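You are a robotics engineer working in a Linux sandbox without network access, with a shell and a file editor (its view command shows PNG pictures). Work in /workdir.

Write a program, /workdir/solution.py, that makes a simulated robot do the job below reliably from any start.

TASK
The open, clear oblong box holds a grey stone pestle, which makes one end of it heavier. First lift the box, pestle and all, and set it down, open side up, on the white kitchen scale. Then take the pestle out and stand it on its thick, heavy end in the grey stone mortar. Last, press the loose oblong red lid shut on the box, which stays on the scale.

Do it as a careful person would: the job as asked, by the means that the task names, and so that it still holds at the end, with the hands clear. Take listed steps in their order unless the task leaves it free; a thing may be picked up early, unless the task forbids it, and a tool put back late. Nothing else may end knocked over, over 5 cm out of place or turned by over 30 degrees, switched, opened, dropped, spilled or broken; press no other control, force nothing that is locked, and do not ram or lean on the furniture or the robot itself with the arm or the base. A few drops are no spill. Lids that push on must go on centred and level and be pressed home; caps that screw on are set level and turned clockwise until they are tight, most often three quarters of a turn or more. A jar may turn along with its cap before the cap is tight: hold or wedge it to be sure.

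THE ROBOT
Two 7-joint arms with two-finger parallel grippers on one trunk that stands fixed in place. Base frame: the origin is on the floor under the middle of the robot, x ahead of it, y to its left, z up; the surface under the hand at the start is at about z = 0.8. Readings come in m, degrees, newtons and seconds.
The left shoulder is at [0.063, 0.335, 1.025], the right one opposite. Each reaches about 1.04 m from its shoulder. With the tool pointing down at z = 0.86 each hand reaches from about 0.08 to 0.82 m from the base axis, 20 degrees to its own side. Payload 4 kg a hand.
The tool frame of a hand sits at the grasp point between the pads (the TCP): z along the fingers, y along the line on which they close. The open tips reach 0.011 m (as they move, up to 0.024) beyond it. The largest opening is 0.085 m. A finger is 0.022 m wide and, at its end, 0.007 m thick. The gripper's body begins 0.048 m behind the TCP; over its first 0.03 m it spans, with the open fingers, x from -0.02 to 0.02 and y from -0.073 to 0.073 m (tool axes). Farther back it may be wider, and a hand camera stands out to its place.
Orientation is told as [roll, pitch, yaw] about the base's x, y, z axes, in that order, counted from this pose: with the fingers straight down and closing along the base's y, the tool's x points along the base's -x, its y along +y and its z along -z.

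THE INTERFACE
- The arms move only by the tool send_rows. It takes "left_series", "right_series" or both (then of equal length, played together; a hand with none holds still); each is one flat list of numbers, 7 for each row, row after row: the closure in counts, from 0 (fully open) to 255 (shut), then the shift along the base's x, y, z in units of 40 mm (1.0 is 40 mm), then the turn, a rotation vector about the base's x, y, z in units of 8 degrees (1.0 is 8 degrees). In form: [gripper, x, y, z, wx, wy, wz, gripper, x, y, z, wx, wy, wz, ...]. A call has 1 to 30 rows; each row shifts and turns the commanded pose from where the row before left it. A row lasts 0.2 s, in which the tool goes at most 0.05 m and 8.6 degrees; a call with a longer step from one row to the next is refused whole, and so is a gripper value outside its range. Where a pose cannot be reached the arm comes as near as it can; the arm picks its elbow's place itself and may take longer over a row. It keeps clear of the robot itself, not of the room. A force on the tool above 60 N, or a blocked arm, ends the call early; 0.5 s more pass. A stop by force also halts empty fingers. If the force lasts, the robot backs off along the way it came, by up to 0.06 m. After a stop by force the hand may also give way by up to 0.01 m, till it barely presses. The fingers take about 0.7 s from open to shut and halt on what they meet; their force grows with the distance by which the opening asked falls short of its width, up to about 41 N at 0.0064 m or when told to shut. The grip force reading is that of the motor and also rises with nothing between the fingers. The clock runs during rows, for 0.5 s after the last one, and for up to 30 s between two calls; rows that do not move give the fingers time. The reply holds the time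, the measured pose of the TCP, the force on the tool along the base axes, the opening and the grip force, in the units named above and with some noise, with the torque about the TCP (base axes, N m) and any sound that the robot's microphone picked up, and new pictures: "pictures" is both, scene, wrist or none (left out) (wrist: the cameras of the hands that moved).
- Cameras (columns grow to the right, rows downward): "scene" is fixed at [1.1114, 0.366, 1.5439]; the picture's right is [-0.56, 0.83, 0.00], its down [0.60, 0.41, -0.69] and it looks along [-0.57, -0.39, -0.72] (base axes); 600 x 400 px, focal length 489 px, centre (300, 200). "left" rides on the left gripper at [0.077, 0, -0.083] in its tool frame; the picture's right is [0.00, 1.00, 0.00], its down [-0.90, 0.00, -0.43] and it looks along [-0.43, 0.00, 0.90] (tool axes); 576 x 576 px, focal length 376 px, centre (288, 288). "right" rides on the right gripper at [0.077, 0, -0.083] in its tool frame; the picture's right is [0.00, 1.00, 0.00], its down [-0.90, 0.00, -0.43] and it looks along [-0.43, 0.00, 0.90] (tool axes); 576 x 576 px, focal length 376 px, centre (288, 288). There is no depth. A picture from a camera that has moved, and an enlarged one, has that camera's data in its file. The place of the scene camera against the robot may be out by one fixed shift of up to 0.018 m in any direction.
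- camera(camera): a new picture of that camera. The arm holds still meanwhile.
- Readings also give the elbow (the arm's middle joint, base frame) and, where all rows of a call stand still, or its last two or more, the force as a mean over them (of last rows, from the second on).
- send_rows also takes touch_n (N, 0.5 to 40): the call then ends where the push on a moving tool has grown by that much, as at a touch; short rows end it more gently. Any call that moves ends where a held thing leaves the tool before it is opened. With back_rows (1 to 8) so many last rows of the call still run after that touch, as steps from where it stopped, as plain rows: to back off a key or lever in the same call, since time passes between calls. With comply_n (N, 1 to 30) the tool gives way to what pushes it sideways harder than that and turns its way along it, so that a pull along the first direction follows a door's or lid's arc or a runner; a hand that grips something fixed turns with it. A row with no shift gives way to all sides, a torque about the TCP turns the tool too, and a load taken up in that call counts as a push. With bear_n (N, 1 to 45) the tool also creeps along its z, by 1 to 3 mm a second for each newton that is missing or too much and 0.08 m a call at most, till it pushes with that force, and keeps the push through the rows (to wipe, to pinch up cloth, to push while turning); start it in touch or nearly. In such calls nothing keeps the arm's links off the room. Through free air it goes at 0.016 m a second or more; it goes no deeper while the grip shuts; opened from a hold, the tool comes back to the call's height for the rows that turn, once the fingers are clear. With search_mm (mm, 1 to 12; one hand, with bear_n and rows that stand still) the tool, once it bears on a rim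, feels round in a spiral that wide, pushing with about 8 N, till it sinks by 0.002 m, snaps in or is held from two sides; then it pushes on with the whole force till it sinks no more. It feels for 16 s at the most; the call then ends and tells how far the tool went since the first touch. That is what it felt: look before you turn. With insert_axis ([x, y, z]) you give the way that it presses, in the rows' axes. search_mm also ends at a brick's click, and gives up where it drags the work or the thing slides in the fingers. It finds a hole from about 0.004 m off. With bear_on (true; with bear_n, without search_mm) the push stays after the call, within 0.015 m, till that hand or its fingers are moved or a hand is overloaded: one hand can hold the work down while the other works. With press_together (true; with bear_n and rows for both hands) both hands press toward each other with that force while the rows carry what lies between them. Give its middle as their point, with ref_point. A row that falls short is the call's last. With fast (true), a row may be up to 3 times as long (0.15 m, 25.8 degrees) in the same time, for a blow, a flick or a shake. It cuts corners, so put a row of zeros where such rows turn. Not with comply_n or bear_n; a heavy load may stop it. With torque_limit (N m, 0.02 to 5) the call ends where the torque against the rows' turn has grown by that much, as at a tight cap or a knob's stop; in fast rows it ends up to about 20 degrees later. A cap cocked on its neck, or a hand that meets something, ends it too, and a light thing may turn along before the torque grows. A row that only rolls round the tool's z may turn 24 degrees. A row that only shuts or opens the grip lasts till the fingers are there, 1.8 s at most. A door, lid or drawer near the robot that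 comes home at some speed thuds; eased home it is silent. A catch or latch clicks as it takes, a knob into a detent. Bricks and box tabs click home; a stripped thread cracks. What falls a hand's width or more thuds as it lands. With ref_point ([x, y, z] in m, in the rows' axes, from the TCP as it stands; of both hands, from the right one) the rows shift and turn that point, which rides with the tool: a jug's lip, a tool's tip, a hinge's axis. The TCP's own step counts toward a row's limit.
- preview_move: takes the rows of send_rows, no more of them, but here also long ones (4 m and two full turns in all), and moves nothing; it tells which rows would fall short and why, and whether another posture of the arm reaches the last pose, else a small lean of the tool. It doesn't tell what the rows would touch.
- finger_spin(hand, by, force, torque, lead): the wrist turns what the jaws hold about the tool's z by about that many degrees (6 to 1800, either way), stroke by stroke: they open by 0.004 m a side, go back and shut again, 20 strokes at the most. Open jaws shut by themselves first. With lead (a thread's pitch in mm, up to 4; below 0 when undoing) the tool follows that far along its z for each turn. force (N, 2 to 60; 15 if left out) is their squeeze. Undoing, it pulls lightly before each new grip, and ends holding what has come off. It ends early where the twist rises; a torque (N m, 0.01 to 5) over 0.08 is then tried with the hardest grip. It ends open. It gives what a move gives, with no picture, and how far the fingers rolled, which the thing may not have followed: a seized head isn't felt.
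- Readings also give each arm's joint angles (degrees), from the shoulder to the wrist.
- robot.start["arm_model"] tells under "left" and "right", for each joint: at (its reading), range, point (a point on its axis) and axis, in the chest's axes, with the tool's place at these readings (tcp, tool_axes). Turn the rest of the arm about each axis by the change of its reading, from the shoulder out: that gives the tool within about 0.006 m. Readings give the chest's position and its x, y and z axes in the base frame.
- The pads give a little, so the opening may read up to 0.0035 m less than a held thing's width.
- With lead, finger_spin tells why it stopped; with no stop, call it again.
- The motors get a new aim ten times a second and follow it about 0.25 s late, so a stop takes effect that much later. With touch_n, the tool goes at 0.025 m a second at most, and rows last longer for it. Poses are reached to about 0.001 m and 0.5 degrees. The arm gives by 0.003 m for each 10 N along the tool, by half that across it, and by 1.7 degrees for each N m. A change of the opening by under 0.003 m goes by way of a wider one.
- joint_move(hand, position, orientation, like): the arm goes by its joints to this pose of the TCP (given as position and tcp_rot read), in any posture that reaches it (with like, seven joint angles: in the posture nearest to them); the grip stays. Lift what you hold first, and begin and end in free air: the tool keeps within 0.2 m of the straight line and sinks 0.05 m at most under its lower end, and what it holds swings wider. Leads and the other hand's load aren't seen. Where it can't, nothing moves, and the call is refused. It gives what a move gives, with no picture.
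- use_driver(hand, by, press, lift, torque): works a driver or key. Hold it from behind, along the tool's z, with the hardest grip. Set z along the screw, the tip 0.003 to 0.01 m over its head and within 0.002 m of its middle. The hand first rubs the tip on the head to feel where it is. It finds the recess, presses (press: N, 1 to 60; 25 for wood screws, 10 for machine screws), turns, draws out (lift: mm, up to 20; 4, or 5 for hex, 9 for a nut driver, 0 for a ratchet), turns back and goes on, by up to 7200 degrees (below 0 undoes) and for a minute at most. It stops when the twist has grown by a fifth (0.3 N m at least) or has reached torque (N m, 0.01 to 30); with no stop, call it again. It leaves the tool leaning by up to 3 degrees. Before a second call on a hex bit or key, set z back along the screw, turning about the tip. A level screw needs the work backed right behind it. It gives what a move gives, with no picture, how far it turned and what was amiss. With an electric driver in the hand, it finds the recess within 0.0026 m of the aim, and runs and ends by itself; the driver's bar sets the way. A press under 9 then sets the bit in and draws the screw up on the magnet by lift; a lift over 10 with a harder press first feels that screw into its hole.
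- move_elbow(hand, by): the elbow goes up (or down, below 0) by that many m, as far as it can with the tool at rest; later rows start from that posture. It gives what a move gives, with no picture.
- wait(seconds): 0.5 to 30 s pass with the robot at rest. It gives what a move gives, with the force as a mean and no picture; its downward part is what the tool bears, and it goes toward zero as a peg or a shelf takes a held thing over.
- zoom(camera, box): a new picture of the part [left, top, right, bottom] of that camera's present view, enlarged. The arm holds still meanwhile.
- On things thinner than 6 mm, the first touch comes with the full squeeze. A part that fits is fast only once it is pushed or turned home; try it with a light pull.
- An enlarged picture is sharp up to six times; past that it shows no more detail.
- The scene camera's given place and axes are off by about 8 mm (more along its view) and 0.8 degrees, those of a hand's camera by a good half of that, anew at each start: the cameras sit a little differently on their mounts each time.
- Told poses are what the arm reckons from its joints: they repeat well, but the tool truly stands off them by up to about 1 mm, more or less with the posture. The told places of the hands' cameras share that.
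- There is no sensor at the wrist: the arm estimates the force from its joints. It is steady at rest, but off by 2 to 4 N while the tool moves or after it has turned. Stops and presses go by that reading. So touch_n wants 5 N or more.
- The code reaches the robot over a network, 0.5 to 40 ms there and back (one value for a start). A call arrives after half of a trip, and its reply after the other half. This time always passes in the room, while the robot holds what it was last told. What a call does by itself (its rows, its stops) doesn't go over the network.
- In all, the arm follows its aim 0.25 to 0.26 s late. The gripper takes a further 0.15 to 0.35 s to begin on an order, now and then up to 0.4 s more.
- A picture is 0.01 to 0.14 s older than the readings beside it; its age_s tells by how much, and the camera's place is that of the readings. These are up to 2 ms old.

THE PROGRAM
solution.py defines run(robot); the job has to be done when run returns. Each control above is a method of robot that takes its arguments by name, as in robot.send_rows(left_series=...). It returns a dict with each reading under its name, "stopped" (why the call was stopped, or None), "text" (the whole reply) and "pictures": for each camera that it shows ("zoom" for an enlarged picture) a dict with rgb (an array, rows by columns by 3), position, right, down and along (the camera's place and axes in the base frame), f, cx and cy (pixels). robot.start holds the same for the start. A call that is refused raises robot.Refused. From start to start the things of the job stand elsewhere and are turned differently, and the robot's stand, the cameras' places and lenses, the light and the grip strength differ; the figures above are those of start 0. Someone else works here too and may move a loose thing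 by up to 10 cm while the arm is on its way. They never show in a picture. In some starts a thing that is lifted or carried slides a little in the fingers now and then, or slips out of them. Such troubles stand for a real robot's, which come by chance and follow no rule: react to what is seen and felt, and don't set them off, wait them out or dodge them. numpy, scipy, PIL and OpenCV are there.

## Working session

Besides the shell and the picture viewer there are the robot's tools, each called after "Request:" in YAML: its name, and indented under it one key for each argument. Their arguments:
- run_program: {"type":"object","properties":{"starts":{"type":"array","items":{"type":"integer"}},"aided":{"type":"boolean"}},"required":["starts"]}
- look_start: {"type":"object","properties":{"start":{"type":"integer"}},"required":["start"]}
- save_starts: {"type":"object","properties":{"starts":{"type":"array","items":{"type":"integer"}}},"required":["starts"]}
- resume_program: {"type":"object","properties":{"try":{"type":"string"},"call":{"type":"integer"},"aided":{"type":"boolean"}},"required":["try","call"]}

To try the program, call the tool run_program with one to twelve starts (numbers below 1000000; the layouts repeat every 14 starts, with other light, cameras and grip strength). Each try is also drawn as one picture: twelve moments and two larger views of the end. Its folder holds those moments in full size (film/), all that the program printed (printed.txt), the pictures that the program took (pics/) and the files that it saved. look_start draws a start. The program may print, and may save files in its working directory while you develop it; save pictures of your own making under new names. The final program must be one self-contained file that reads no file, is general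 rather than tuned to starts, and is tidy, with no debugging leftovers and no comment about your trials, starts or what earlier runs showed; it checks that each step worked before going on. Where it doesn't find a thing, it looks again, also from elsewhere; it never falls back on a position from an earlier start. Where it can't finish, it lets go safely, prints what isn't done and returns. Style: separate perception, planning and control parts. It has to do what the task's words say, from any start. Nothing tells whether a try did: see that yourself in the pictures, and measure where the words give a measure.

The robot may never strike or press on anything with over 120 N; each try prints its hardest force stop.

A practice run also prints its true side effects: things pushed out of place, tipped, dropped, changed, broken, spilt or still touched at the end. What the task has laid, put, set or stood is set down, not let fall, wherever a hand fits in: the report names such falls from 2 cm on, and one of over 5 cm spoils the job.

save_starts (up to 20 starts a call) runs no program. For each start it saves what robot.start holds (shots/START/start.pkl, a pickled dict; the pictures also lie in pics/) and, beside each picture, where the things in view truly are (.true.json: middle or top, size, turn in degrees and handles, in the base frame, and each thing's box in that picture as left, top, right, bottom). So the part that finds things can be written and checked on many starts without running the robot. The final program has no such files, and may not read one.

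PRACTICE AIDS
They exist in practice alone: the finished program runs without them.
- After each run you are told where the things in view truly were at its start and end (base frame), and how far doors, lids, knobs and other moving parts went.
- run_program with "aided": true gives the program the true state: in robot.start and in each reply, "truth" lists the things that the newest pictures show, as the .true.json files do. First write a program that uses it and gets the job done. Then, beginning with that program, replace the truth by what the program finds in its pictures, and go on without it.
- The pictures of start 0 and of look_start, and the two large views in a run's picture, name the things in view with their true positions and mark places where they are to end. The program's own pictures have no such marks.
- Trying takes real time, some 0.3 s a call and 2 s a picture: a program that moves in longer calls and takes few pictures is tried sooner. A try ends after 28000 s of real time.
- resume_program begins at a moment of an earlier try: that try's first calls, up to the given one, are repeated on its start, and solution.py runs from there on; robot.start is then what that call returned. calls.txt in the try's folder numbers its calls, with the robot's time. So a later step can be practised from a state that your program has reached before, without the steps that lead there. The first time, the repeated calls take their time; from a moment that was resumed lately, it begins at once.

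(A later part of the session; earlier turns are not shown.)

```bash
cd /workdir
cat > lib0.py <<'EOF'
import numpy as np, pickle, time
from scipy.spatial.transform import Rotation as Rot
R0=np.diag([-1.,1.,-1.])
def rpy2R(rpy): return Rot.from_euler('xyz',rpy,degrees=True).as_matrix()@R0
def R2rpy(R): return Rot.from_matrix(R@R0.T).as_euler('xyz',degrees=True)
def rot(axis,deg):
    a=np.array(axis,float); return Rot.from_rotvec(a/np.linalg.norm(a)*np.radians(deg)).as_matrix()
def unit(v): v=np.array(v,float); return v/np.linalg.norm(v)
Z=np.array([0,0,1.])
class Bot:
    def __init__(s,robot):
        s.r=robot; s.last=dict(robot.start); s.grip={'left':0,'right':0}; s.n=0
        s.truth={}
        s.upd(robot.start)
    def upd(s,r):
        s.last.update(r)
        for t in r.get('truth',[]) or []:
            if isinstance(t,dict): s.truth[t['name']]=t
        return r
    def pose(s,h): return np.array(s.last[h+'_position']),rpy2R(s.last[h+'_tcp_rot'])
    def rows(s,p,R,p1,R1,g,n):
        d=(np.array(p1)-p)/n/0.04; w=np.degrees(Rot.from_matrix(R1@R.T).as_rotvec())/n/8
        return [float(x) for x in ([g]+list(d)+list(w))*n]
    def move(s,goals,step=0.04,turn=8,**kw):
        while True:
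            n=1
            for h,(p1,R1) in goals.items():
                p,R=s.pose(h)
                n=max(n,int(np.ceil(np.linalg.norm(np.array(p1)-p)/step)),int(np.ceil(np.degrees(Rot.from_matrix(R1@R.T).magnitude())/turn)))
            a={h+'_series':s.rows(*s.pose(h),p1,R1,s.grip[h],n)[:210] for h,(p1,R1) in goals.items()}
            r=s.upd(s.r.send_rows(**a,**kw))
            if r['stopped']: print('stopped',r['stopped'])
            if n<=30 or r['stopped']: break
        for h,(p1,R1) in goals.items():
            p,R=s.pose(h)
            print('move',h,np.round(p,4),'err',np.round((p-p1)*1000,1),round(np.degrees(Rot.from_matrix(R1@R.T).magnitude()),1),'F',r[h+'_wrist_force'],'M',r[h+'_moment'],'w',r[h+'_grip_width'],r[h+'_joint angles'])
        return r
    def setgrip(s,**g):
        s.grip.update(g)
        r=s.upd(s.r.send_rows(**{h+'_series':[v,0,0,0,0,0,0] for h,v in g.items()}))
        print('grip',g,[(r[h+'_grip_width'],r[h+'_grip_force'],r[h+'_wrist_force']) for h in g],r['stopped'])
        return r
    def cam(s,c,name=None):
        r=s.upd(s.r.camera(camera=c)); p=r['pictures'][c]
        return p
    def zoom(s,c,box):
        r=s.upd(s.r.zoom(camera=c,box=[int(x) for x in box])); return r['pictures']['zoom']
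def proj(pic,P):
    d=np.asarray(P,float)-pic['position']; z=d@pic['along']
    return np.stack([pic['cx']+pic['f']*(d@pic['right'])/z,pic['cy']+pic['f']*(d@pic['down'])/z],-1)
CAM_P=np.array([0.077,0,-0.083]); CAM_A=unit([-0.431,0,0.902])
def look_pose(target,dist,yaw,elev=90):
    """tool pose so that camera looks at target from dist; yaw heading of the view; elev 90 = straight down"""
    pitch=np.degrees(np.arctan2(0.431,0.902))-(90-elev)
    R=rot(Z,yaw)@rot([0,1,0],pitch)@R0
    cam=np.array(target)-dist*(R@CAM_A)
    return cam-R@CAM_P,R
EOF
cat > body.py <<'EOF'
def run(robot):
    b=Bot(robot)
    print(type(robot.start.get('truth')), str(robot.start.get('truth'))[:300])
    sc=robot.start['pictures']['scene']
    box=np.array([0.647,0.225,0.83]); lid=np.array([0.757,0.092,0.818]); mo=np.array([0.965,-0.069,0.85])
    for P in (box,lid,mo):
        u,v=proj(sc,P); z=b.zoom('scene',[u-75,v-50,u+75,v+50]); print(z['rgb'].shape,{k:v for k,v in z.items() if k!='rgb'})
    b.move({'left':look_pose(box,0.22,-45,65)}); b.cam('left')
    b.move({'left':look_pose(box,0.22,-45,35)}); b.cam('left')
    b.move({'left':look_pose(box,0.25,-45,90)}); b.cam('left')
    b.move({'left':look_pose(lid,0.22,-45,60)}); b.cam('left')
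    b.move({'left':(np.array([0.45,0.35,1.1]),R0)})
    b.move({'right':look_pose(lid,0.28,45,35)}); b.cam('right')
    b.move({'right':look_pose(lid,0.22,45,25)}); r=b.cam('right')
    b.zoom('right',[188,188,388,388])
    b.move({'right':look_pose(lid+[0,0,0.1],0.3,20,45)})
    b.move({'right':look_pose(mo,0.3,15,50)}); r=b.cam('right')
    print(b.last['text'])
EOF
cat lib0.py body.py > solution.py
```

```text
(no output)
```

Request:
run_program:
  starts: [0]
  aided: true

```text
start 0: the program ran to its end; ended at 17 s after 20 calls; force stops 0; side effects: none; picture: runs/002_start0/film.png
truly, at the start (base frame, m): food box middle [0.647, 0.225, 0.83], turned -139.0 degrees; kitchen scale pan top [0.522, 0.016, 0.818], turned -135.0 degrees; pestle middle [0.646, 0.224, 0.843], turned -130.0 degrees; mortar top [0.965, -0.069, 0.824], turned 120.0 degrees; tongs middle [0.347, -0.114, 0.815], turned -43.0 degrees; kitchen scale middle [0.509, 0.028, 0.809], turned -135.0 degrees; kitchen scale tare button middle [0.409, 0.05, 0.819], slid to -0.0 (shut 0.0, open 0.002); soup spoon middle [0.534, -0.194, 0.809], turned -131.0 degrees; bean tub lid middle [0.711, -0.166, 0.897], turned -135.0 degrees; leaf shred middle [0.724, 0.39, 0.801]; leaf shred middle [0.73, 0.381, 0.801]; bean tub middle [0.711, -0.166, 0.85], turned -135.0 degrees; steel mixing bowl middle [0.622, -0.339, 0.845], turned -135.0 degrees; lid middle [0.757, 0.092, 0.818], turned -135.0 degrees; glass paste bowl middle [0.888, 0.293, 0.832], turned -135.0 degrees; starch tub lid middle [0.827, -0.261, 0.897], turned -135.0 degrees
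truly, at the end (base frame, m): food box middle [0.647, 0.225, 0.83], turned -139.0 degrees; kitchen scale pan top [0.522, 0.016, 0.818], turned -135.0 degrees; pestle middle [0.646, 0.224, 0.843], turned -130.0 degrees; mortar top [0.965, -0.069, 0.824], turned 120.0 degrees; bean tub lid middle [0.711, -0.166, 0.897], turned -135.0 degrees; lid middle [0.757, 0.092, 0.818], turned -135.0 degrees; bean tub middle [0.711, -0.166, 0.85], turned -135.0 degrees; starch tub lid middle [0.827, -0.261, 0.897], turned -135.0 degrees; mortar middle [0.965, -0.069, 0.845], turned 120.0 degrees; kitchen scale middle [0.509, 0.028, 0.809], turned -135.0 degrees; starch tub middle [0.827, -0.261, 0.85], turned -135.0 degrees; soup spoon middle [0.534, -0.194, 0.809], turned -131.0 degrees; glass paste bowl middle [0.888, 0.293, 0.832], turned -135.0 degrees; leaf shred middle [0.724, 0.39, 0.801]; kitchen scale tare button middle [0.409, 0.05, 0.819], slid to -0.0 (shut 0.0, open 0.002); steel mixing bowl middle [0.622, -0.339, 0.845], turned -135.0 degrees
truly, parts that move: kitchen scale tare button slides from 0 (shut) to 2 (open) mm: -0 at the start, -0 to -0 on the way, -0 at the end
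<class 'list'> [{'name': 'food box', 'centre': [0.647, 0.225, 0.83], 'size': [0.162, 0.09, 0.061], 'yaw': -139.0, 'tilt': 0, 'foot_top_z': [0.8, 0.861]}, {'name': 'kitchen scale pan', 'top': [0.522, 0.016, 0.818], 'size': [0.146, 0.14], 'yaw': -135.0}, {'name': 'pestle', 'centre': [0.646, 0.224, 0.843], 'size': [0
(400, 600, 3) {'position': array([1.1114, 0.366 , 1.5439]), 'right': array([-0.5636,  0.826 ,  0.    ]), 'down': array([ 0.5985,  0.4083, -0.6893]), 'along': array([-0.5694, -0.3885, -0.7245]), 'f': 1955.4, 'cx': -36.0, 'cy': -164.0, 'age_s': 0.1}
(400, 600, 3) {'position': array([1.1114, 0.366 , 1.5439]), 'right': array([-0.5636,  0.826 ,  0.    ]), 'down': array([ 0.5985,  0.4083, -0.6893]), 'along': array([-0.5694, -0.3885, -0.7245]), 'f': 1955.4, 'cx': 364.0, 'cy': -212.0, 'age_s': 0.073}
(400, 600, 3) {'position': array([1.1114, 0.366 , 1.5439]), 'right': array([-0.5636,  0.826 ,  0.    ]), 'down': array([ 0.5985,  0.4083, -0.6893]), 'along': array([-0.5694, -0.3885, -0.7245]), 'f': 1955.4, 'cx': 1020.0, 'cy': -348.0, 'age_s': 0.113}
move left [0.6361 0.2366 0.9455] err [ 1.  -0.3 -0.2] 0.4 F [2.0, 1.4, 1.5] M [-0.19, 0.34, 0.26] w 0.0853 [27.8, 46.1, 40.8, 63.4, -27.9, 80.5, -126.5]
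move left [0.5949 0.2763 0.9226] err [-0.9  0.1  0.8] 0.6 F [-1.0, 2.1, 3.1] M [-0.21, 0.14, 0.05] w 0.0853 [7.4, 27.8, 20.9, 105.0, -53.5, 43.0, -86.7]
move left [0.6594 0.2125 0.9638] err [-11.4  11.3  -8.1] 7.9 F [0.8, 2.2, 0.2] M [-0.48, 0.31, 0.23] w 0.0853 [20.2, 65.5, 41.4, 15.6, -26.8, 116.6, -140.8]
move left [0.7381 0.11   0.9322] err [ 0.  -0.9  0.4] 0.2 F [0.9, 2.9, -1.0] M [-0.67, 0.2, 0.21] w 0.0853 [22.2, 65.0, 34.9, 20.1, -34.2, 94.7, -146.1]
move left [0.45   0.3509 1.0997] err [ 0.   0.9 -0.3] 0.3 F [0.0, 1.1, 1.6] M [0.14, -0.16, -0.19] w 0.0853 [40.8, 14.2, 57.9, 86.2, -12.3, 86.2, -162.6]
move right [0.6708 0.0072 0.9455] err [-0.3  1.1  1.3] 0.4 F [-1.8, 0.7, 1.8] M [-0.1, -0.44, -0.16] w 0.0853 [1.1, 48.5, -47.4, 73.8, 37.7, 43.3, 174.9]
move right [0.6954 0.0288 0.8949] err [ 0.1 -1.5 -0.9] 0.4 F [-0.6, 1.2, -0.3] M [-0.15, -0.28, -0.15] w 0.0853 [-0.5, 53.7, -46.8, 82.6, 58.0, 23.4, 157.5]
move right [0.6518 0.0543 1.0773] err [-0.1  0.6 -0.2] 0.2 F [-1.1, 0.7, 0.7] M [-0.11, -0.19, -0.08] w 0.0853 [23.0, 49.5, -44.7, 36.2, 42.3, 84.7, 152.5]
move right [ 0.7399 -0.0066  1.0529] err [-130.9   87.6   34.2] 4.3 F [-1.0, 1.0, 0.9] M [-0.12, -0.15, 0.04] w 0.0853 [26.0, 63.9, -40.5, 2.1, 42.7, 97.1, 171.2]
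taken
```

```bash
cd /workdir; ls runs/002_start0 runs/002_start0/pics; cat runs/002_start0/calls.txt | cut -c1-200 | head -30
cat > mont.py <<'EOF'
import sys
from PIL import Image, ImageDraw
def mont(files,out,cols=3,w=500):
    ims=[Image.open(f).convert('RGB') for f in files]
    ims=[i.resize((w,int(i.height*w/i.width)),Image.LANCZOS) for i in ims]
    h=max(i.height for i in ims); rows=(len(ims)+cols-1)//cols
    M=Image.new('RGB',(cols*w,rows*h))
    for k,(i,f) in enumerate(zip(ims,files)):
        ImageDraw.Draw(i).text((3,3),'/'.join(f.split('/')[-3:]),fill=(255,255,0))
        M.paste(i,((k%cols)*w,(k//cols)*h))
    M.save(out)
if __name__=='__main__':
    mont(sys.argv[4:],sys.argv[1],int(sys.argv[2]),int(sys.argv[3]))
EOF
python3 mont.py tmp/a.png 3 500 $(ls runs/002_start0/pics/*.png | grep -v 000_)
```

```text
runs/002_start0:
calls.txt
film
film.png
pics
printed.txt
solution.py

runs/002_start0/pics:
000_left.json
000_left.png
000_right.json
000_right.png
000_scene.json
000_scene.png
001_zoom.json
001_zoom.png
002_zoom.json
002_zoom.png
003_zoom.json
003_zoom.png
005_left.json
005_left.png
007_left.json
007_left.png
010_left.json
010_left.png
012_left.json
012_left.png
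016_right.json
016_right.png
018_right.json
018_right.png
019_zoom.json
019_zoom.png
022_right.json
022_right.png
1 0.1 s zoom
2 0.1 s zoom
3 0.2 s zoom
4 1.9 s send_rows
5 1.9 s camera
6 3.5 s send_rows
7 3.5 s camera
8 6.0 s send_rows
9 6.1 s camera
10 7.6 s send_rows
11 7.6 s camera
12 10.5 s send_rows
13 12.4 s send_rows
14 12.4 s camera
15 13.5 s send_rows
16 13.5 s camera
17 13.6 s zoom
18 15.3 s send_rows
19 16.9 s send_rows
20 16.9 s camera
```

View /workdir/tmp/a.png

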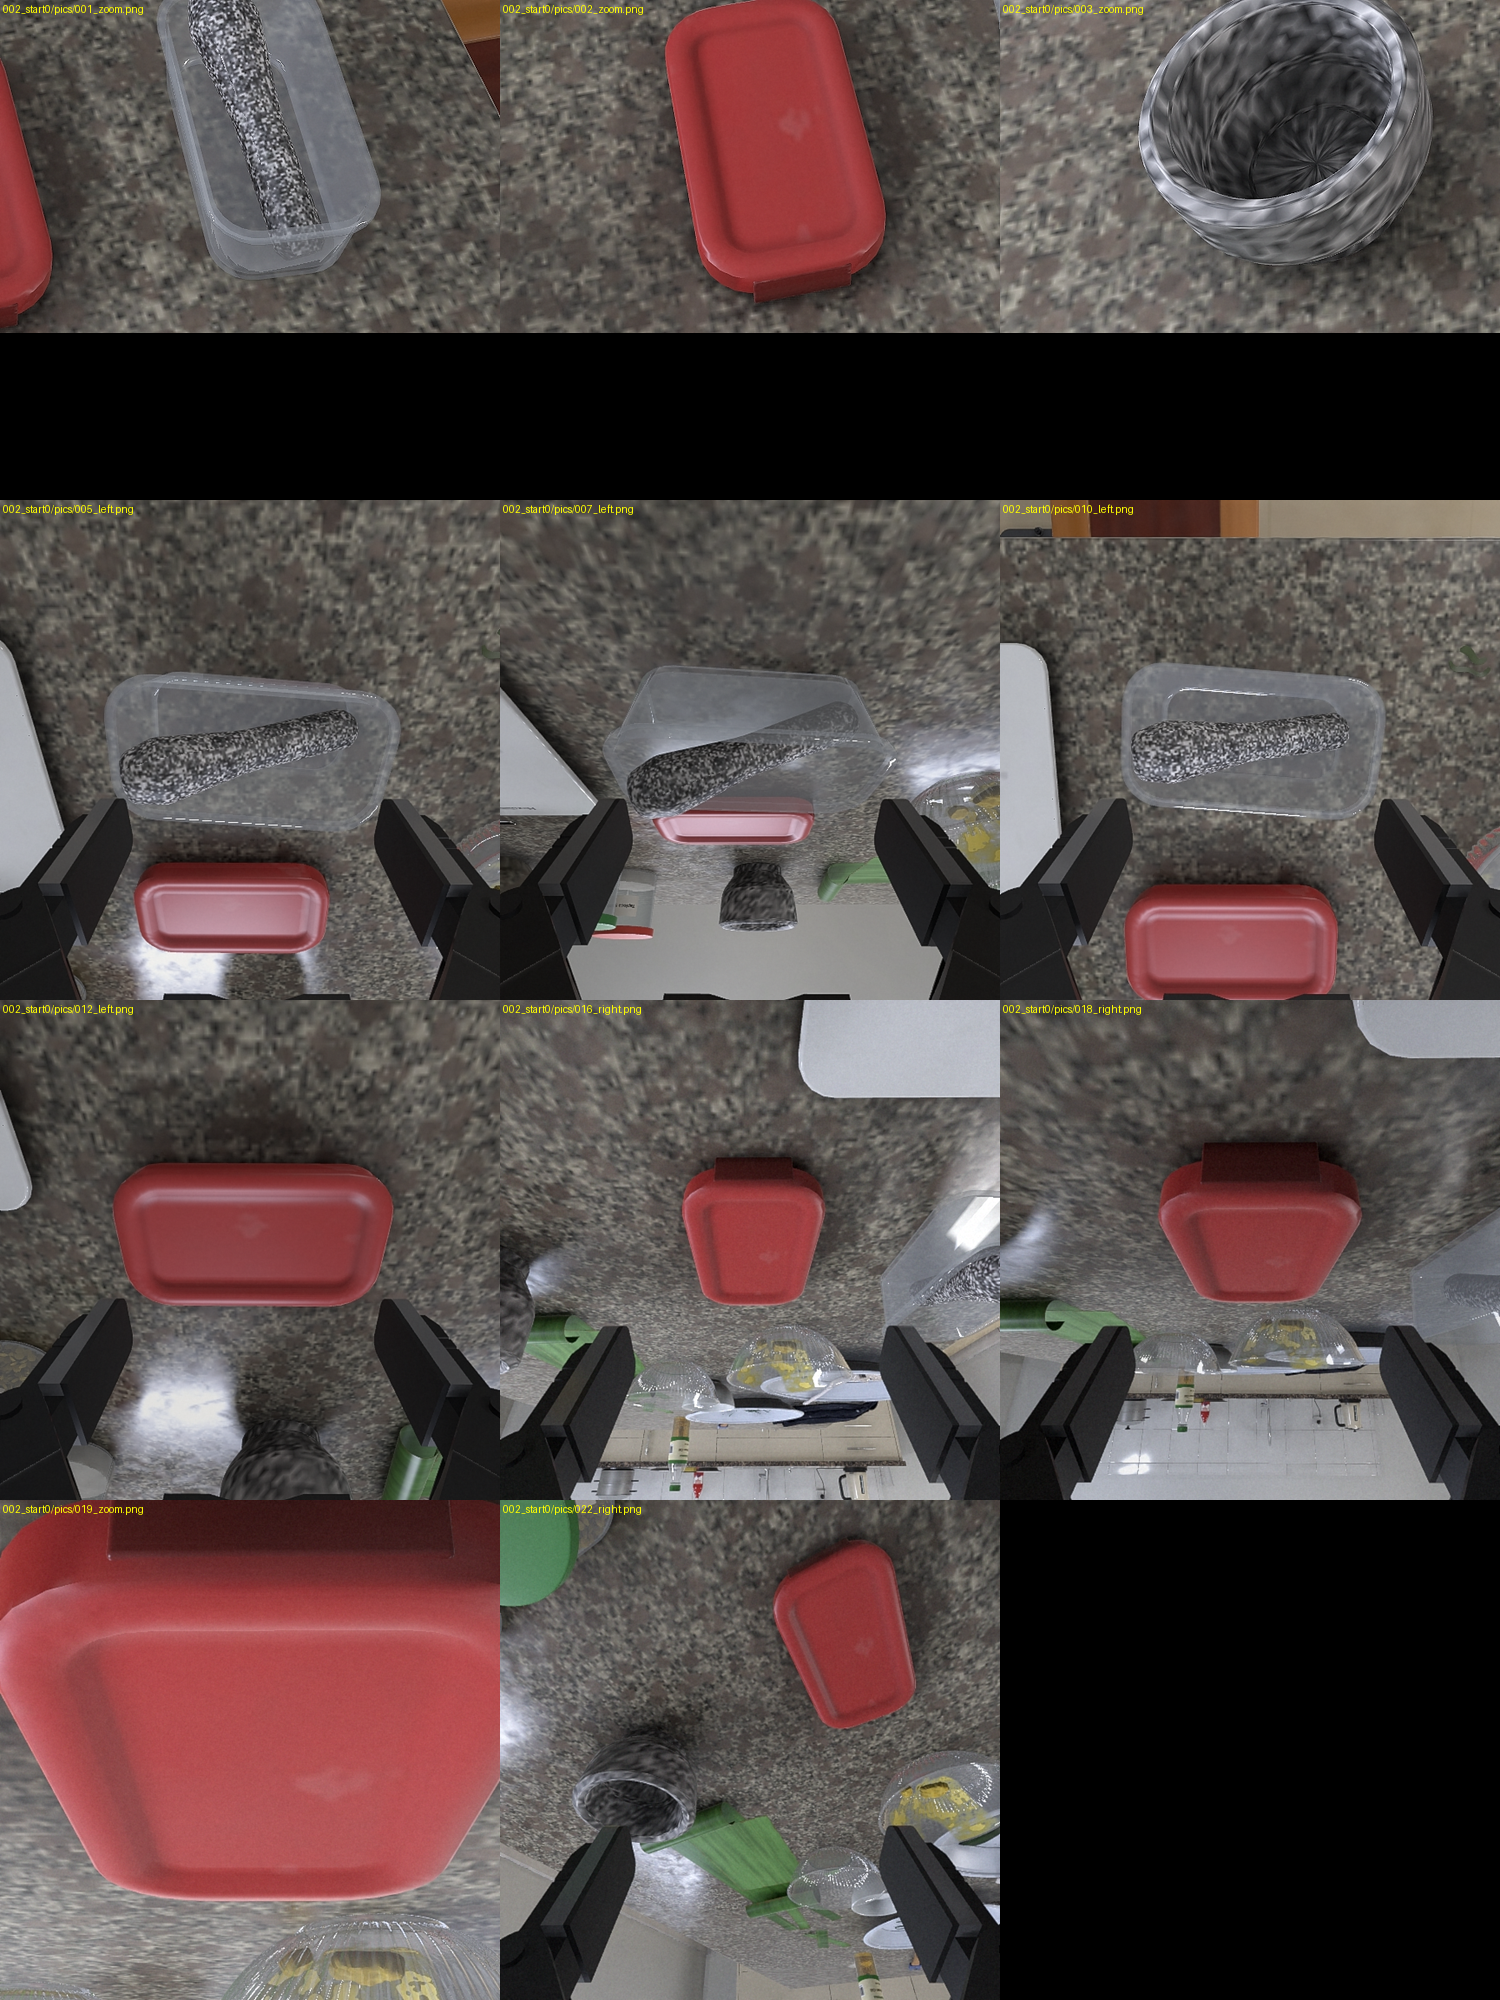

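```bash
cd /workdir; cat > body.py <<'EOF'
def run(robot):
    b=Bot(robot)
    lid=np.array([0.57,0.60,0.818])
    R=R0
    b.setgrip(left=255)
    def probe(x,y,z0=0.86,R=R):
        b.move({'left':(np.array([x,y,z0]),R)})
        r=b.move({'left':(np.array([x,y,0.80]),R)},touch_n=5,step=0.004)
        r=b.upd(robot.wait(seconds=0.5)); print('PROBE',x,y,r['left_position'],r['left_wrist_force'])
        b.move({'left':(np.array([x,y,z0]),R)})
    b.move({'left':(np.array([0.49,0.60,0.95]),R)})
    probe(0.485,0.60)
    R=rot(Z,90)@R0
    b.move({'left':(np.array([0.57,0.60,0.88]),R)})
    for dx in (0,-0.02,-0.025,-0.03,-0.035,-0.045):
        probe(0.57+dx,0.60,R=R)
    print(b.last['text'])
EOF
cat lib0.py body.py > solution.py
```

```text
(no output)
```

Request:
run_program:
  starts: [11]

```text
start 11: the program ran to its end; ended at 36 s after 31 calls; force stops 0; side effects: food box/cap is still touched; picture: runs/003_start11/film.png
truly, at the start (base frame, m): food box middle [0.398, 0.616, 0.83], turned -94.0 degrees; kitchen scale pan top [0.458, 0.38, 0.818], turned -90.0 degrees; pestle middle [0.399, 0.615, 0.843], turned -85.0 degrees; tongs middle [0.426, 0.165, 0.815], turned 2.0 degrees; kitchen scale middle [0.44, 0.38, 0.809], turned -90.0 degrees; kitchen scale tare button middle [0.354, 0.325, 0.819], slid to -0.0 (shut 0.0, open 0.002); lid middle [0.57, 0.6, 0.818], turned -90.0 degrees; bean tub lid middle [0.72, 0.385, 0.897], turned -90.0 degrees; soup spoon middle [0.615, 0.24, 0.809], turned -86.0 degrees; bean tub middle [0.72, 0.385, 0.85], turned -90.0 degrees
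truly, at the end (base frame, m): food box middle [0.398, 0.616, 0.83], turned -94.0 degrees; kitchen scale pan top [0.458, 0.38, 0.818], turned -90.0 degrees; pestle middle [0.399, 0.615, 0.843], turned -85.0 degrees; lid middle [0.569, 0.598, 0.818], turned -90.0 degrees; kitchen scale middle [0.44, 0.38, 0.809], turned -90.0 degrees; bean tub middle [0.72, 0.385, 0.85], turned -90.0 degrees; glass paste bowl middle [0.521, 0.834, 0.832], turned -90.0 degrees; bean tub lid middle [0.72, 0.385, 0.897], turned -90.0 degrees; mortar middle [0.838, 0.596, 0.845], turned 176.0 degrees; bean paste lump middle [0.522, 0.862, 0.811]; kitchen scale tare button middle [0.354, 0.325, 0.819], slid to -0.0 (shut 0.0, open 0.002); tongs middle [0.426, 0.165, 0.815], turned 2.0 degrees; starch tub middle [0.87, 0.4, 0.85], turned -90.0 degrees; starch tub lid middle [0.87, 0.4, 0.897], turned -90.0 degrees; soup spoon middle [0.615, 0.24, 0.809], turned -86.0 degrees; steel mixing bowl middle [0.78, 0.2, 0.845], turned -90.0 degrees
truly, parts that move: kitchen scale tare button slides from 0 (shut) to 2 (open) mm: -0 at the start, -0 to -0 on the way, -0 at the end
.9  47. ] 20.0 F [-1.4, -0.5, 2.1] M [-0.07, -0.04, -0.07] w 0.0 [7.2, 84.4, 108.4, 80.1, -86.3, 109.3, -175.4]
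PROBE 0.5399999999999999 0.6 [0.5533, 0.5792, 0.847] [-0.8, -0.5, 2.2]
move left [0.5533 0.5792 0.847 ] err [ 13.3 -20.8 -13. ] 20.0 F [-0.8, -0.5, 2.3] M [-0.08, -0.11, -0.05] w 0.0 [6.9, 84.9, 109.2, 80.0, -87.0, 110.1, -175.4]
move left [0.5533 0.5793 0.847 ] err [ 18.3 -20.7 -13. ] 20.0 F [-0.9, -0.4, 2.2] M [-0.09, -0.12, -0.07] w 0.0 [6.9, 84.9, 109.2, 80.0, -87.0, 110.1, -175.4]
move left [0.5532 0.5792 0.8469] err [ 18.2 -20.8  46.9] 20.0 F [1.4, 1.2, 4.0] M [0.04, -0.04, -0.01] w 0.0 [7.4, 83.9, 107.5, 80.4, -85.6, 108.4, -175.3]
PROBE 0.5349999999999999 0.6 [0.5531, 0.5791, 0.8469] [1.1, 1.1, 4.0]
move left [0.552  0.5784 0.8467] err [ 17.  -21.6 -13.3] 19.9 F [2.2, 1.9, 3.6] M [-0.04, 0.1, -0.02] w 0.0 [7.6, 83.8, 107.5, 80.7, -85.4, 108.4, -175.1]
move left [0.5518 0.5783 0.8467] err [ 26.8 -21.7 -13.3] 19.9 F [2.8, 1.7, 3.6] M [-0.02, 0.14, -0.03] w 0.0 [7.6, 83.8, 107.5, 80.7, -85.4, 108.4, -175.1]
stopped stopped in row 3 (left hand): the force on the tool changed by as much as was asked; the commanded pose now lies on the row's line, as far along as the tool got
move left [0.5511 0.5776 0.8468] err [ 26.1 -22.4  46.8] 19.5 F [-0.8, 0.2, 1.7] M [-0.02, -0.05, -0.03] w 0.0 [7.5, 84.5, 108.6, 80.9, -86.2, 109.4, -175.4]
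PROBE 0.5249999999999999 0.6 [0.5513, 0.5776, 0.8468] [-0.7, 0.3, 1.0]
move left [0.5513 0.5776 0.8468] err [ 26.3 -22.4 -13.2] 19.5 F [-0.5, 0.3, 1.2] M [-0.07, -0.07, -0.04] w 0.0 [7.5, 84.5, 108.5, 80.9, -86.2, 109.4, -175.4]
time: 35.9
left_position: [0.5513, 0.5776, 0.8468]
left_tcp_rot: [1.0, 0.3, 70.5]
left_wrist_force: [-0.5, 0.3, 1.2]
left_moment: [-0.07, -0.07, -0.04]
left_grip_width: 0.0
left_grip_force: 20.1
left_joint angles: [7.5, 84.5, 108.5, 80.9, -86.2, 109.4, -175.4]
left_elbow: [0.478, 0.2891, 1.0589]
left hand out of reach, approached as far as the arm can: row 1 (row 1: joint 7 at its end (1 is at the shoulder); short by 0.012 m and 7.0 degrees)
right_position: [0.3761, 0.012, 1.1086]
right_tcp_rot: [0.1, 0.0, 0.0]
right_wrist_force: [-1.1, 0.4, -0.6]
right_moment: [-0.13, -0.14, -0.09]
right_grip_width: 0.0851
right_grip_force: 0.0
right_joint angles: [47.3, 21.0, 0.4, 68.9, -0.2, 90.1, 133.0]
right_elbow: [0.1662, -0.2228, 1.4179]
left joints allow a turn about the tool's z of: [350.0, 0.0]
chest position: [-0.0001, 0.0001, 1.0249]
chest axes: [[1.0, 0.0, 0.0], [0.0, 1.0, 0.0], [0.0, 0.0, 1.0]]
```

```bash
cd /workdir; head -12 runs/003_start11/printed.txt | cut -c1-220; sed -i 's/R=rot(Z,90)@R0/R=rot(Z,-90)@R0/; s/    probe(0.485,0.60)//; s/    print(b.last\[.text.\])//' body.py; sed -i "s/            print('move',h/            if s.verbose: print('move',h/; s/^class Bot:/class Bot:\n    verbose=True/; s/if r\['stopped'\]: print('stopped',r\['stopped'\])/if r['stopped'] and s.verbose: print('stopped',r['stopped'][:90])/" lib0.py; sed -i 's/    b=Bot(robot)/    b=Bot(robot); b.verbose=False/' body.py; cat lib0.py body.py > solution.py
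```

```text
grip {'left': 255} [(0.0, 21.3, [-0.1, 0.0, -0.6])] None
move left [0.4901 0.6002 0.9499] err [ 0.1  0.2 -0.1] 0.2 F [-0.7, -1.7, 0.3] M [0.28, -0.08, 0.07] w 0.0 [-8.4, 35.3, 40.7, 82.7, -23.4, 70.9, -128.3]
move left [0.485  0.5998 0.8599] err [ 0.  -0.2 -0.1] 0.1 F [-0.5, -1.6, 0.2] M [0.16, 0.03, 0.07] w 0.0 [-9.8, 41.0, 37.7, 91.3, -28.2, 57.7, -123.8]
stopped stopped in row 11 (left hand): the force on the tool changed by as much as was asked; the commanded pose now lies on the row's line, as far along as the tool got
move left [0.485  0.5996 0.8238] err [ 0.  -0.4 23.8] 0.5 F [-0.6, 0.7, 1.2] M [-0.02, -0.05, 0.03] w 0.0 [-10.5, 43.8, 36.2, 93.8, -30.9, 52.4, -122.3]
PROBE 0.485 0.6 [0.4852, 0.5997, 0.8238] [0.0, 0.7, 1.1]
move left [0.4848 0.5995 0.8598] err [-0.2 -0.5 -0.2] 0.1 F [-0.2, 1.3, 0.5] M [-0.09, -0.18, 0.07] w 0.0 [-9.6, 40.9, 38.0, 91.5, -28.5, 57.6, -123.6]
move left [0.5518 0.5987 0.8754] err [-18.2  -1.3  -4.6] 18.9 F [2.0, 2.2, -0.9] M [-0.35, 0.09, 0.05] w 0.0 [4.6, 81.4, 109.1, 78.1, -85.4, 110.2, -175.3]
move left [0.5517 0.5989 0.8756] err [-18.3  -1.1  15.6] 18.9 F [2.0, 2.4, -1.2] M [-0.41, 0.07, 0.05] w 0.0 [4.5, 81.4, 109.0, 78.1, -85.4, 110.2, -175.3]
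move left [0.5534 0.5805 0.8482] err [-16.6 -19.5  48.2] 19.9 F [-1.8, -0.6, 0.8] M [0.05, -0.19, 0.13] w 0.0 [7.3, 83.6, 107.3, 80.2, -85.4, 108.2, -175.3]
PROBE 0.57 0.6 [0.5533, 0.5808, 0.8483] [-1.4, -0.2, 0.8]
move left [0.5533 0.5807 0.8483] err [-16.7 -19.3 -11.7] 19.9 F [-1.6, -0.2, 0.9] M [0.01, -0.19, 0.12] w 0.0 [7.3, 83.6, 107.3, 80.1, -85.4, 108.3, -175.3]
```

Request:
run_program:
  starts: [11]
  aided: true

```text
start 11: the program ran to its end; ended at 31 s after 27 calls; force stops 0; side effects: none; picture: runs/004_start11/film.png
truly, at the start (base frame, m): food box middle [0.398, 0.616, 0.83], turned -94.0 degrees; kitchen scale pan top [0.458, 0.38, 0.818], turned -90.0 degrees; pestle middle [0.399, 0.615, 0.843], turned -85.0 degrees; tongs middle [0.426, 0.165, 0.815], turned 2.0 degrees; kitchen scale middle [0.44, 0.38, 0.809], turned -90.0 degrees; kitchen scale tare button middle [0.354, 0.325, 0.819], slid to -0.0 (shut 0.0, open 0.002); lid middle [0.57, 0.6, 0.818], turned -90.0 degrees; bean tub lid middle [0.72, 0.385, 0.897], turned -90.0 degrees; soup spoon middle [0.615, 0.24, 0.809], turned -86.0 degrees; bean tub middle [0.72, 0.385, 0.85], turned -90.0 degrees
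truly, at the end (base frame, m): food box middle [0.398, 0.616, 0.83], turned -94.0 degrees; kitchen scale pan top [0.458, 0.38, 0.818], turned -90.0 degrees; pestle middle [0.399, 0.615, 0.843], turned -85.0 degrees; lid middle [0.579, 0.6, 0.818], turned -90.0 degrees; glass paste bowl middle [0.521, 0.834, 0.832], turned -90.0 degrees; kitchen scale middle [0.44, 0.38, 0.809], turned -90.0 degrees; bean paste lump middle [0.522, 0.862, 0.811]; bean tub middle [0.72, 0.385, 0.85], turned -90.0 degrees; bean tub lid middle [0.72, 0.385, 0.897], turned -90.0 degrees; mortar middle [0.838, 0.596, 0.845], turned 176.0 degrees; kitchen scale tare button middle [0.354, 0.325, 0.819], slid to -0.0 (shut 0.0, open 0.002); tongs middle [0.426, 0.165, 0.815], turned 2.0 degrees; starch tub middle [0.87, 0.4, 0.85], turned -90.0 degrees; starch tub lid middle [0.87, 0.4, 0.897], turned -90.0 degrees; soup spoon middle [0.615, 0.24, 0.809], turned -86.0 degrees; untied leaf parcel middle [0.464, 1.026, 0.81]
truly, parts that move: kitchen scale tare button slides from 0 (shut) to 2 (open) mm: -0 at the start, -0 to -0 on the way, -0 at the end
grip {'left': 255} [(0.0, 21.3, [-0.2, 0.1, -0.7])] None
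PROBE 0.57 0.6 [0.5703, 0.5997, 0.8466] [-0.4, 0.5, 0.8]
PROBE 0.5499999999999999 0.6 [0.549, 0.6005, 0.8465] [-0.9, 0.6, 1.5]
PROBE 0.5449999999999999 0.6 [0.5452, 0.5998, 0.8467] [-0.3, -1.4, 1.1]
PROBE 0.5399999999999999 0.6 [0.5395, 0.6007, 0.8465] [0.6, -0.5, 1.4]
PROBE 0.5349999999999999 0.6 [0.5346, 0.6003, 0.8503] [-0.4, 0.7, 2.4]
PROBE 0.5249999999999999 0.6 [0.5252, 0.6001, 0.8427] [-1.2, -0.5, 0.9]
```

```bash
cd /workdir; cat > body.py <<'EOF'
def run(robot):
    b=Bot(robot); b.verbose=False
    R=R0
    b.move({'left':(np.array([0.485,0.60,0.88]),R)})
    for g in (0,60,100,140,170,190,210,225,235,255):
        if g in (0,60): 
            b.setgrip(left=g); continue
        b.setgrip(left=g)
        if g in (100,170,210,255):
            b.move({'left':(np.array([0.485,0.60,0.84]),R)})
            r=b.move({'left':(np.array([0.485,0.60,0.80]),R)},touch_n=5,step=0.002)
            r=b.upd(robot.wait(seconds=0.5)); print('PROBE',r['left_position'],r['left_wrist_force'])
            b.move({'left':(np.array([0.485,0.60,0.84]),R)})
    b.verbose=True
    b.move({'left':(np.array([0.485,0.60,0.90]),R)})
    R=rot(Z,-90)@R0
    b.setgrip(left=170)
    b.move({'left':(np.array([0.526,0.60,0.88]),R)})
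    b.cam('left')
    b.move({'left':(np.array([0.526,0.60,0.8475]),R)},step=0.01)
    b.cam('left')
    b.setgrip(left=255)
    b.cam('left')
    b.move({'left':(np.array([0.526,0.60,0.92]),R)},step=0.01)
    b.cam('left')
    sc=robot.start['pictures']['scene']
    u,v=proj(sc,[0.56,0.6,0.9]); b.zoom('scene',[u-75,v-50,u+75,v+50])
    print(b.truth['lid'])
    b.upd(robot.wait(seconds=5))
    b.move({'left':(np.array([0.50,0.50,0.95]),rot(Z,30)@R)},step=0.04)
    b.cam('left')
    print(b.truth['lid'])
EOF
cat lib0.py body.py > solution.py
```

```text
(no output)
```

Request:
run_program:
  starts: [11]
  aided: true

```text
start 11: the program ran to its end; ended at 52 s after 41 calls; force stops 0; side effects: food box/cap is still touched; picture: runs/005_start11/film.png
truly, at the start (base frame, m): food box middle [0.398, 0.616, 0.83], turned -94.0 degrees; kitchen scale pan top [0.458, 0.38, 0.818], turned -90.0 degrees; pestle middle [0.399, 0.615, 0.843], turned -85.0 degrees; tongs middle [0.426, 0.165, 0.815], turned 2.0 degrees; kitchen scale middle [0.44, 0.38, 0.809], turned -90.0 degrees; kitchen scale tare button middle [0.354, 0.325, 0.819], slid to -0.0 (shut 0.0, open 0.002); lid middle [0.57, 0.6, 0.818], turned -90.0 degrees; bean tub lid middle [0.72, 0.385, 0.897], turned -90.0 degrees; soup spoon middle [0.615, 0.24, 0.809], turned -86.0 degrees; bean tub middle [0.72, 0.385, 0.85], turned -90.0 degrees
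truly, at the end (base frame, m): food box middle [0.398, 0.616, 0.83], turned -94.0 degrees; kitchen scale pan top [0.458, 0.38, 0.818], turned -90.0 degrees; pestle middle [0.399, 0.615, 0.843], turned -85.0 degrees; lid middle [0.536, 0.522, 0.921], turned -60.0 degrees; kitchen scale middle [0.44, 0.38, 0.809], turned -90.0 degrees; bean tub lid middle [0.72, 0.385, 0.897], turned -90.0 degrees; kitchen scale tare button middle [0.354, 0.325, 0.819], slid to -0.0 (shut 0.0, open 0.002); bean tub middle [0.72, 0.385, 0.85], turned -90.0 degrees; tongs middle [0.426, 0.165, 0.815], turned 2.0 degrees; soup spoon middle [0.615, 0.24, 0.809], turned -86.0 degrees; leaf shred middle [0.347, 0.785, 0.801]; glass paste bowl middle [0.521, 0.834, 0.832], turned -90.0 degrees; leaf shred middle [0.337, 0.787, 0.801]; mortar middle [0.838, 0.596, 0.845], turned 176.0 degrees; bean paste lump middle [0.556, 0.845, 0.812]; starch tub lid middle [0.87, 0.4, 0.897], turned -90.0 degrees
truly, parts that move: kitchen scale tare button slides from 0 (shut) to 2 (open) mm: -0 at the start, -0 to -0 on the way, -0 at the end
grip {'left': 0} [(0.0851, 0.0, [-1.8, -0.6, -0.3])] None
grip {'left': 60} [(0.0651, 0.0, [-1.9, -0.5, -0.1])] None
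grip {'left': 100} [(0.0524, 0.1, [-1.8, -0.9, -0.3])] None
PROBE [0.4854, 0.5995, 0.8203] [0.4, 1.0, 0.8]
grip {'left': 140} [(0.0385, 0.0, [0.5, 0.3, -0.4])] None
grip {'left': 170} [(0.0284, 0.1, [0.7, 0.6, -0.4])] None
PROBE [0.485, 0.5999, 0.8234] [-0.5, 1.9, 1.4]
grip {'left': 190} [(0.022, 0.1, [0.6, 2.6, 0.3])] None
grip {'left': 210} [(0.0147, 0.0, [0.4, 2.1, 0.2])] None
PROBE [0.4848, 0.6001, 0.824] [0.3, -2.1, 1.6]
grip {'left': 225} [(0.0099, 0.1, [-1.1, -0.9, -0.3])] None
grip {'left': 235} [(0.0068, 0.2, [-1.3, -1.0, -0.5])] None
grip {'left': 255} [(0.0, 21.0, [-1.0, -0.8, -0.4])] None
PROBE [0.4854, 0.5996, 0.8236] [0.2, -2.0, 0.8]
move left [0.484  0.6001 0.9009] err [-1.   0.1  0.9] 0.3 F [1.5, -0.1, 0.3] M [-0.01, 0.18, -0.08] w 0.0 [-8.7, 37.8, 39.7, 88.6, -25.9, 63.1, -126.0]
grip {'left': 170} [(0.0279, 0.1, [0.9, -0.3, 1.3])] None
move left [0.5266 0.6007 0.8799] err [ 0.6  0.7 -0.1] 0.4 F [-0.2, 0.6, 0.1] M [0.14, 0.24, -0.12] w 0.0279 [-21.0, 40.2, 16.0, 80.8, -11.5, 60.9, -51.0]
move left [0.5263 0.5991 0.847 ] err [ 0.3 -0.9 -0.5] 0.4 F [0.3, 1.0, 1.6] M [0.09, 0.23, 0.03] w 0.0279 [-21.4, 42.2, 15.3, 83.9, -12.7, 55.4, -50.1]
grip {'left': 255} [(0.0121, 26.2, [-0.1, 0.9, 1.3])] None
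move left [0.5263 0.6003 0.9206] err [0.3 0.3 0.6] 0.4 F [0.4, 0.0, -0.6] M [0.31, 0.26, -0.18] w 0.0121 [-20.5, 37.3, 16.8, 78.2, -10.7, 66.0, -51.3]
{'name': 'lid', 'centre': [0.569, 0.601, 0.892], 'size': [0.17, 0.098, 0.017], 'yaw': -90.0, 'tilt': 0, 'foot_top_z': [0.883, 0.901]}
move left [0.4997 0.4999 0.9498] err [-0.3 -0.1 -0.2] 0.4 F [0.7, 0.5, 0.2] M [0.03, 0.29, -0.08] w 0.0121 [-5.0, 27.9, 24.9, 90.3, -12.8, 64.7, -87.5]
{'name': 'lid', 'centre': [0.536, 0.522, 0.921], 'size': [0.17, 0.098, 0.017], 'yaw': -60.0, 'tilt': 0, 'foot_top_z': [0.912, 0.93]}
```

```bash
cd /workdir; python3 mont.py tmp/a.png 3 450 $(ls runs/005_start11/pics/*.png | grep -v 000_)
```

```text
(no output)
```

View /workdir/tmp/a.png

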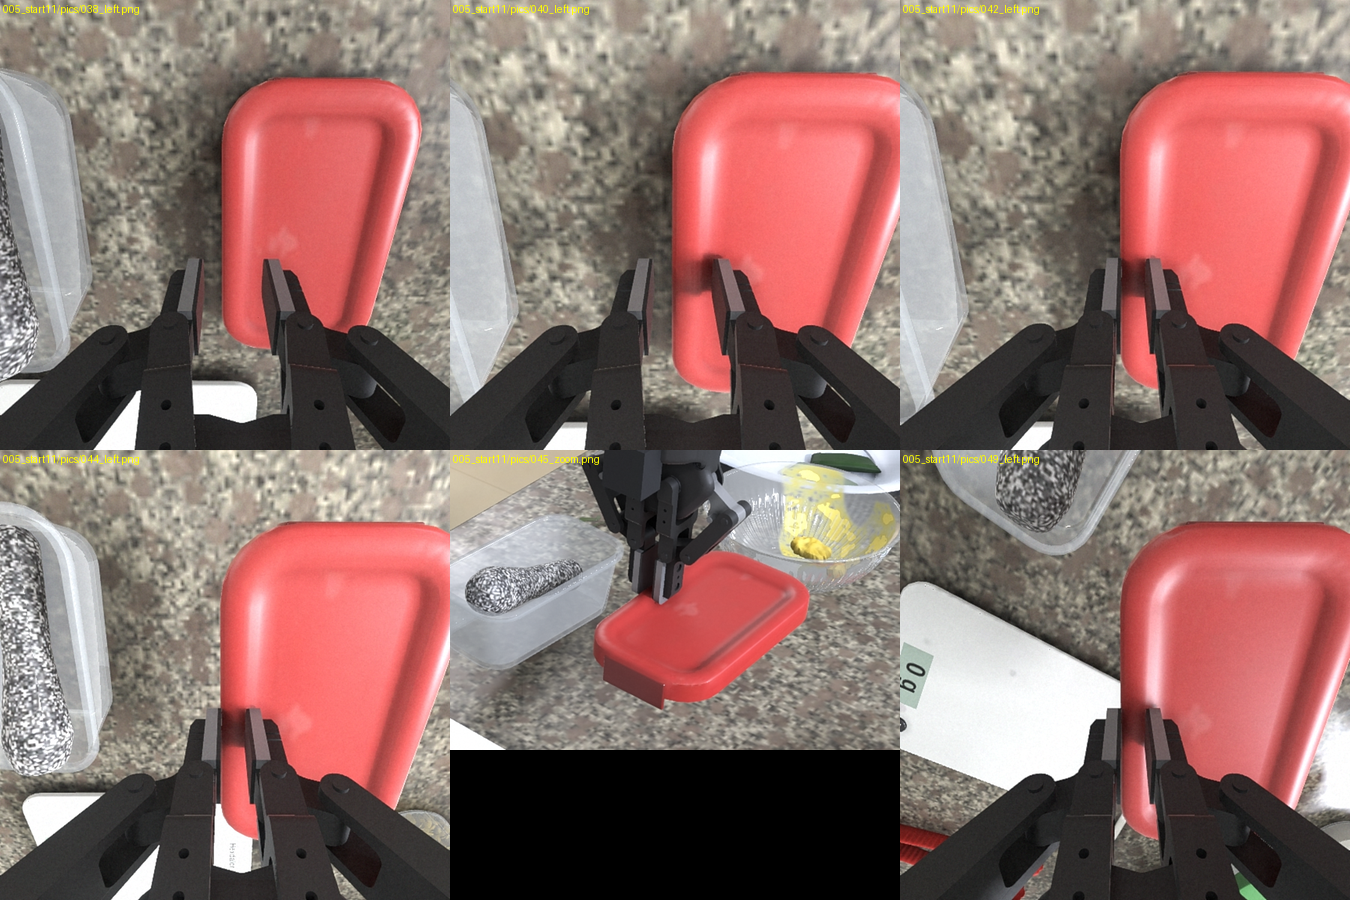

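```bash
cd /workdir
cat > body.py <<'EOF'
def run(robot):
    b=Bot(robot)
    sc=robot.start['pictures']['scene']
    def zs(P,s=75):
        u,v=proj(sc,P); b.zoom('scene',[u-s,v-s/1.5,u+s,v+s/1.5])
    def tr(*ns):
        for n in ns:
            t=b.truth[n]; print('   T',n,t['centre'],t['yaw'],t['tilt'],t['foot_top_z'])
    c=np.array([0.398,0.616,0]); yaw=-94
    R=rot(Z,yaw)@R0
    d=rot(Z,yaw)@[1,0,0]; n=rot(Z,yaw)@[0,1,0]
    g=c+0.012*d-0.041*n
    b.setgrip(left=180)
    b.move({'left':(g+Z*0.93,R)})
    b.cam('left')
    b.move({'left':(g+Z*0.856,R)},step=0.01,touch_n=8)
    b.setgrip(left=255)
    b.cam('left'); tr('food box','pestle')
    b.move({'left':(g+Z*0.90,R)},step=0.01)
    b.cam('left'); tr('food box','pestle')
    zs([0.4,0.6,0.88])
    r=b.upd(robot.wait(seconds=3)); print(r['left_wrist_force'],r['left_moment'])
    b.cam('left'); tr('food box','pestle')
    yaw=-90; R=rot(Z,yaw)@R0
    d=rot(Z,yaw)@[1,0,0]; n=rot(Z,yaw)@[0,1,0]
    c=np.array([0.462,0.38,0]); g=c+0.012*d-0.041*n
    b.move({'left':(g+Z*0.90,R)},step=0.03)
    b.cam('left'); tr('food box','pestle')
    b.move({'left':(g+Z*0.87,R)},step=0.005,touch_n=6)
    b.cam('left'); tr('food box','pestle')
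    b.setgrip(left=180)
    b.move({'left':(g+Z*0.97,R)},step=0.02)
    b.cam('left'); tr('food box','pestle')
    zs([0.46,0.38,0.85])
EOF
cat lib0.py body.py > solution.py
```

```text
(no output)
```

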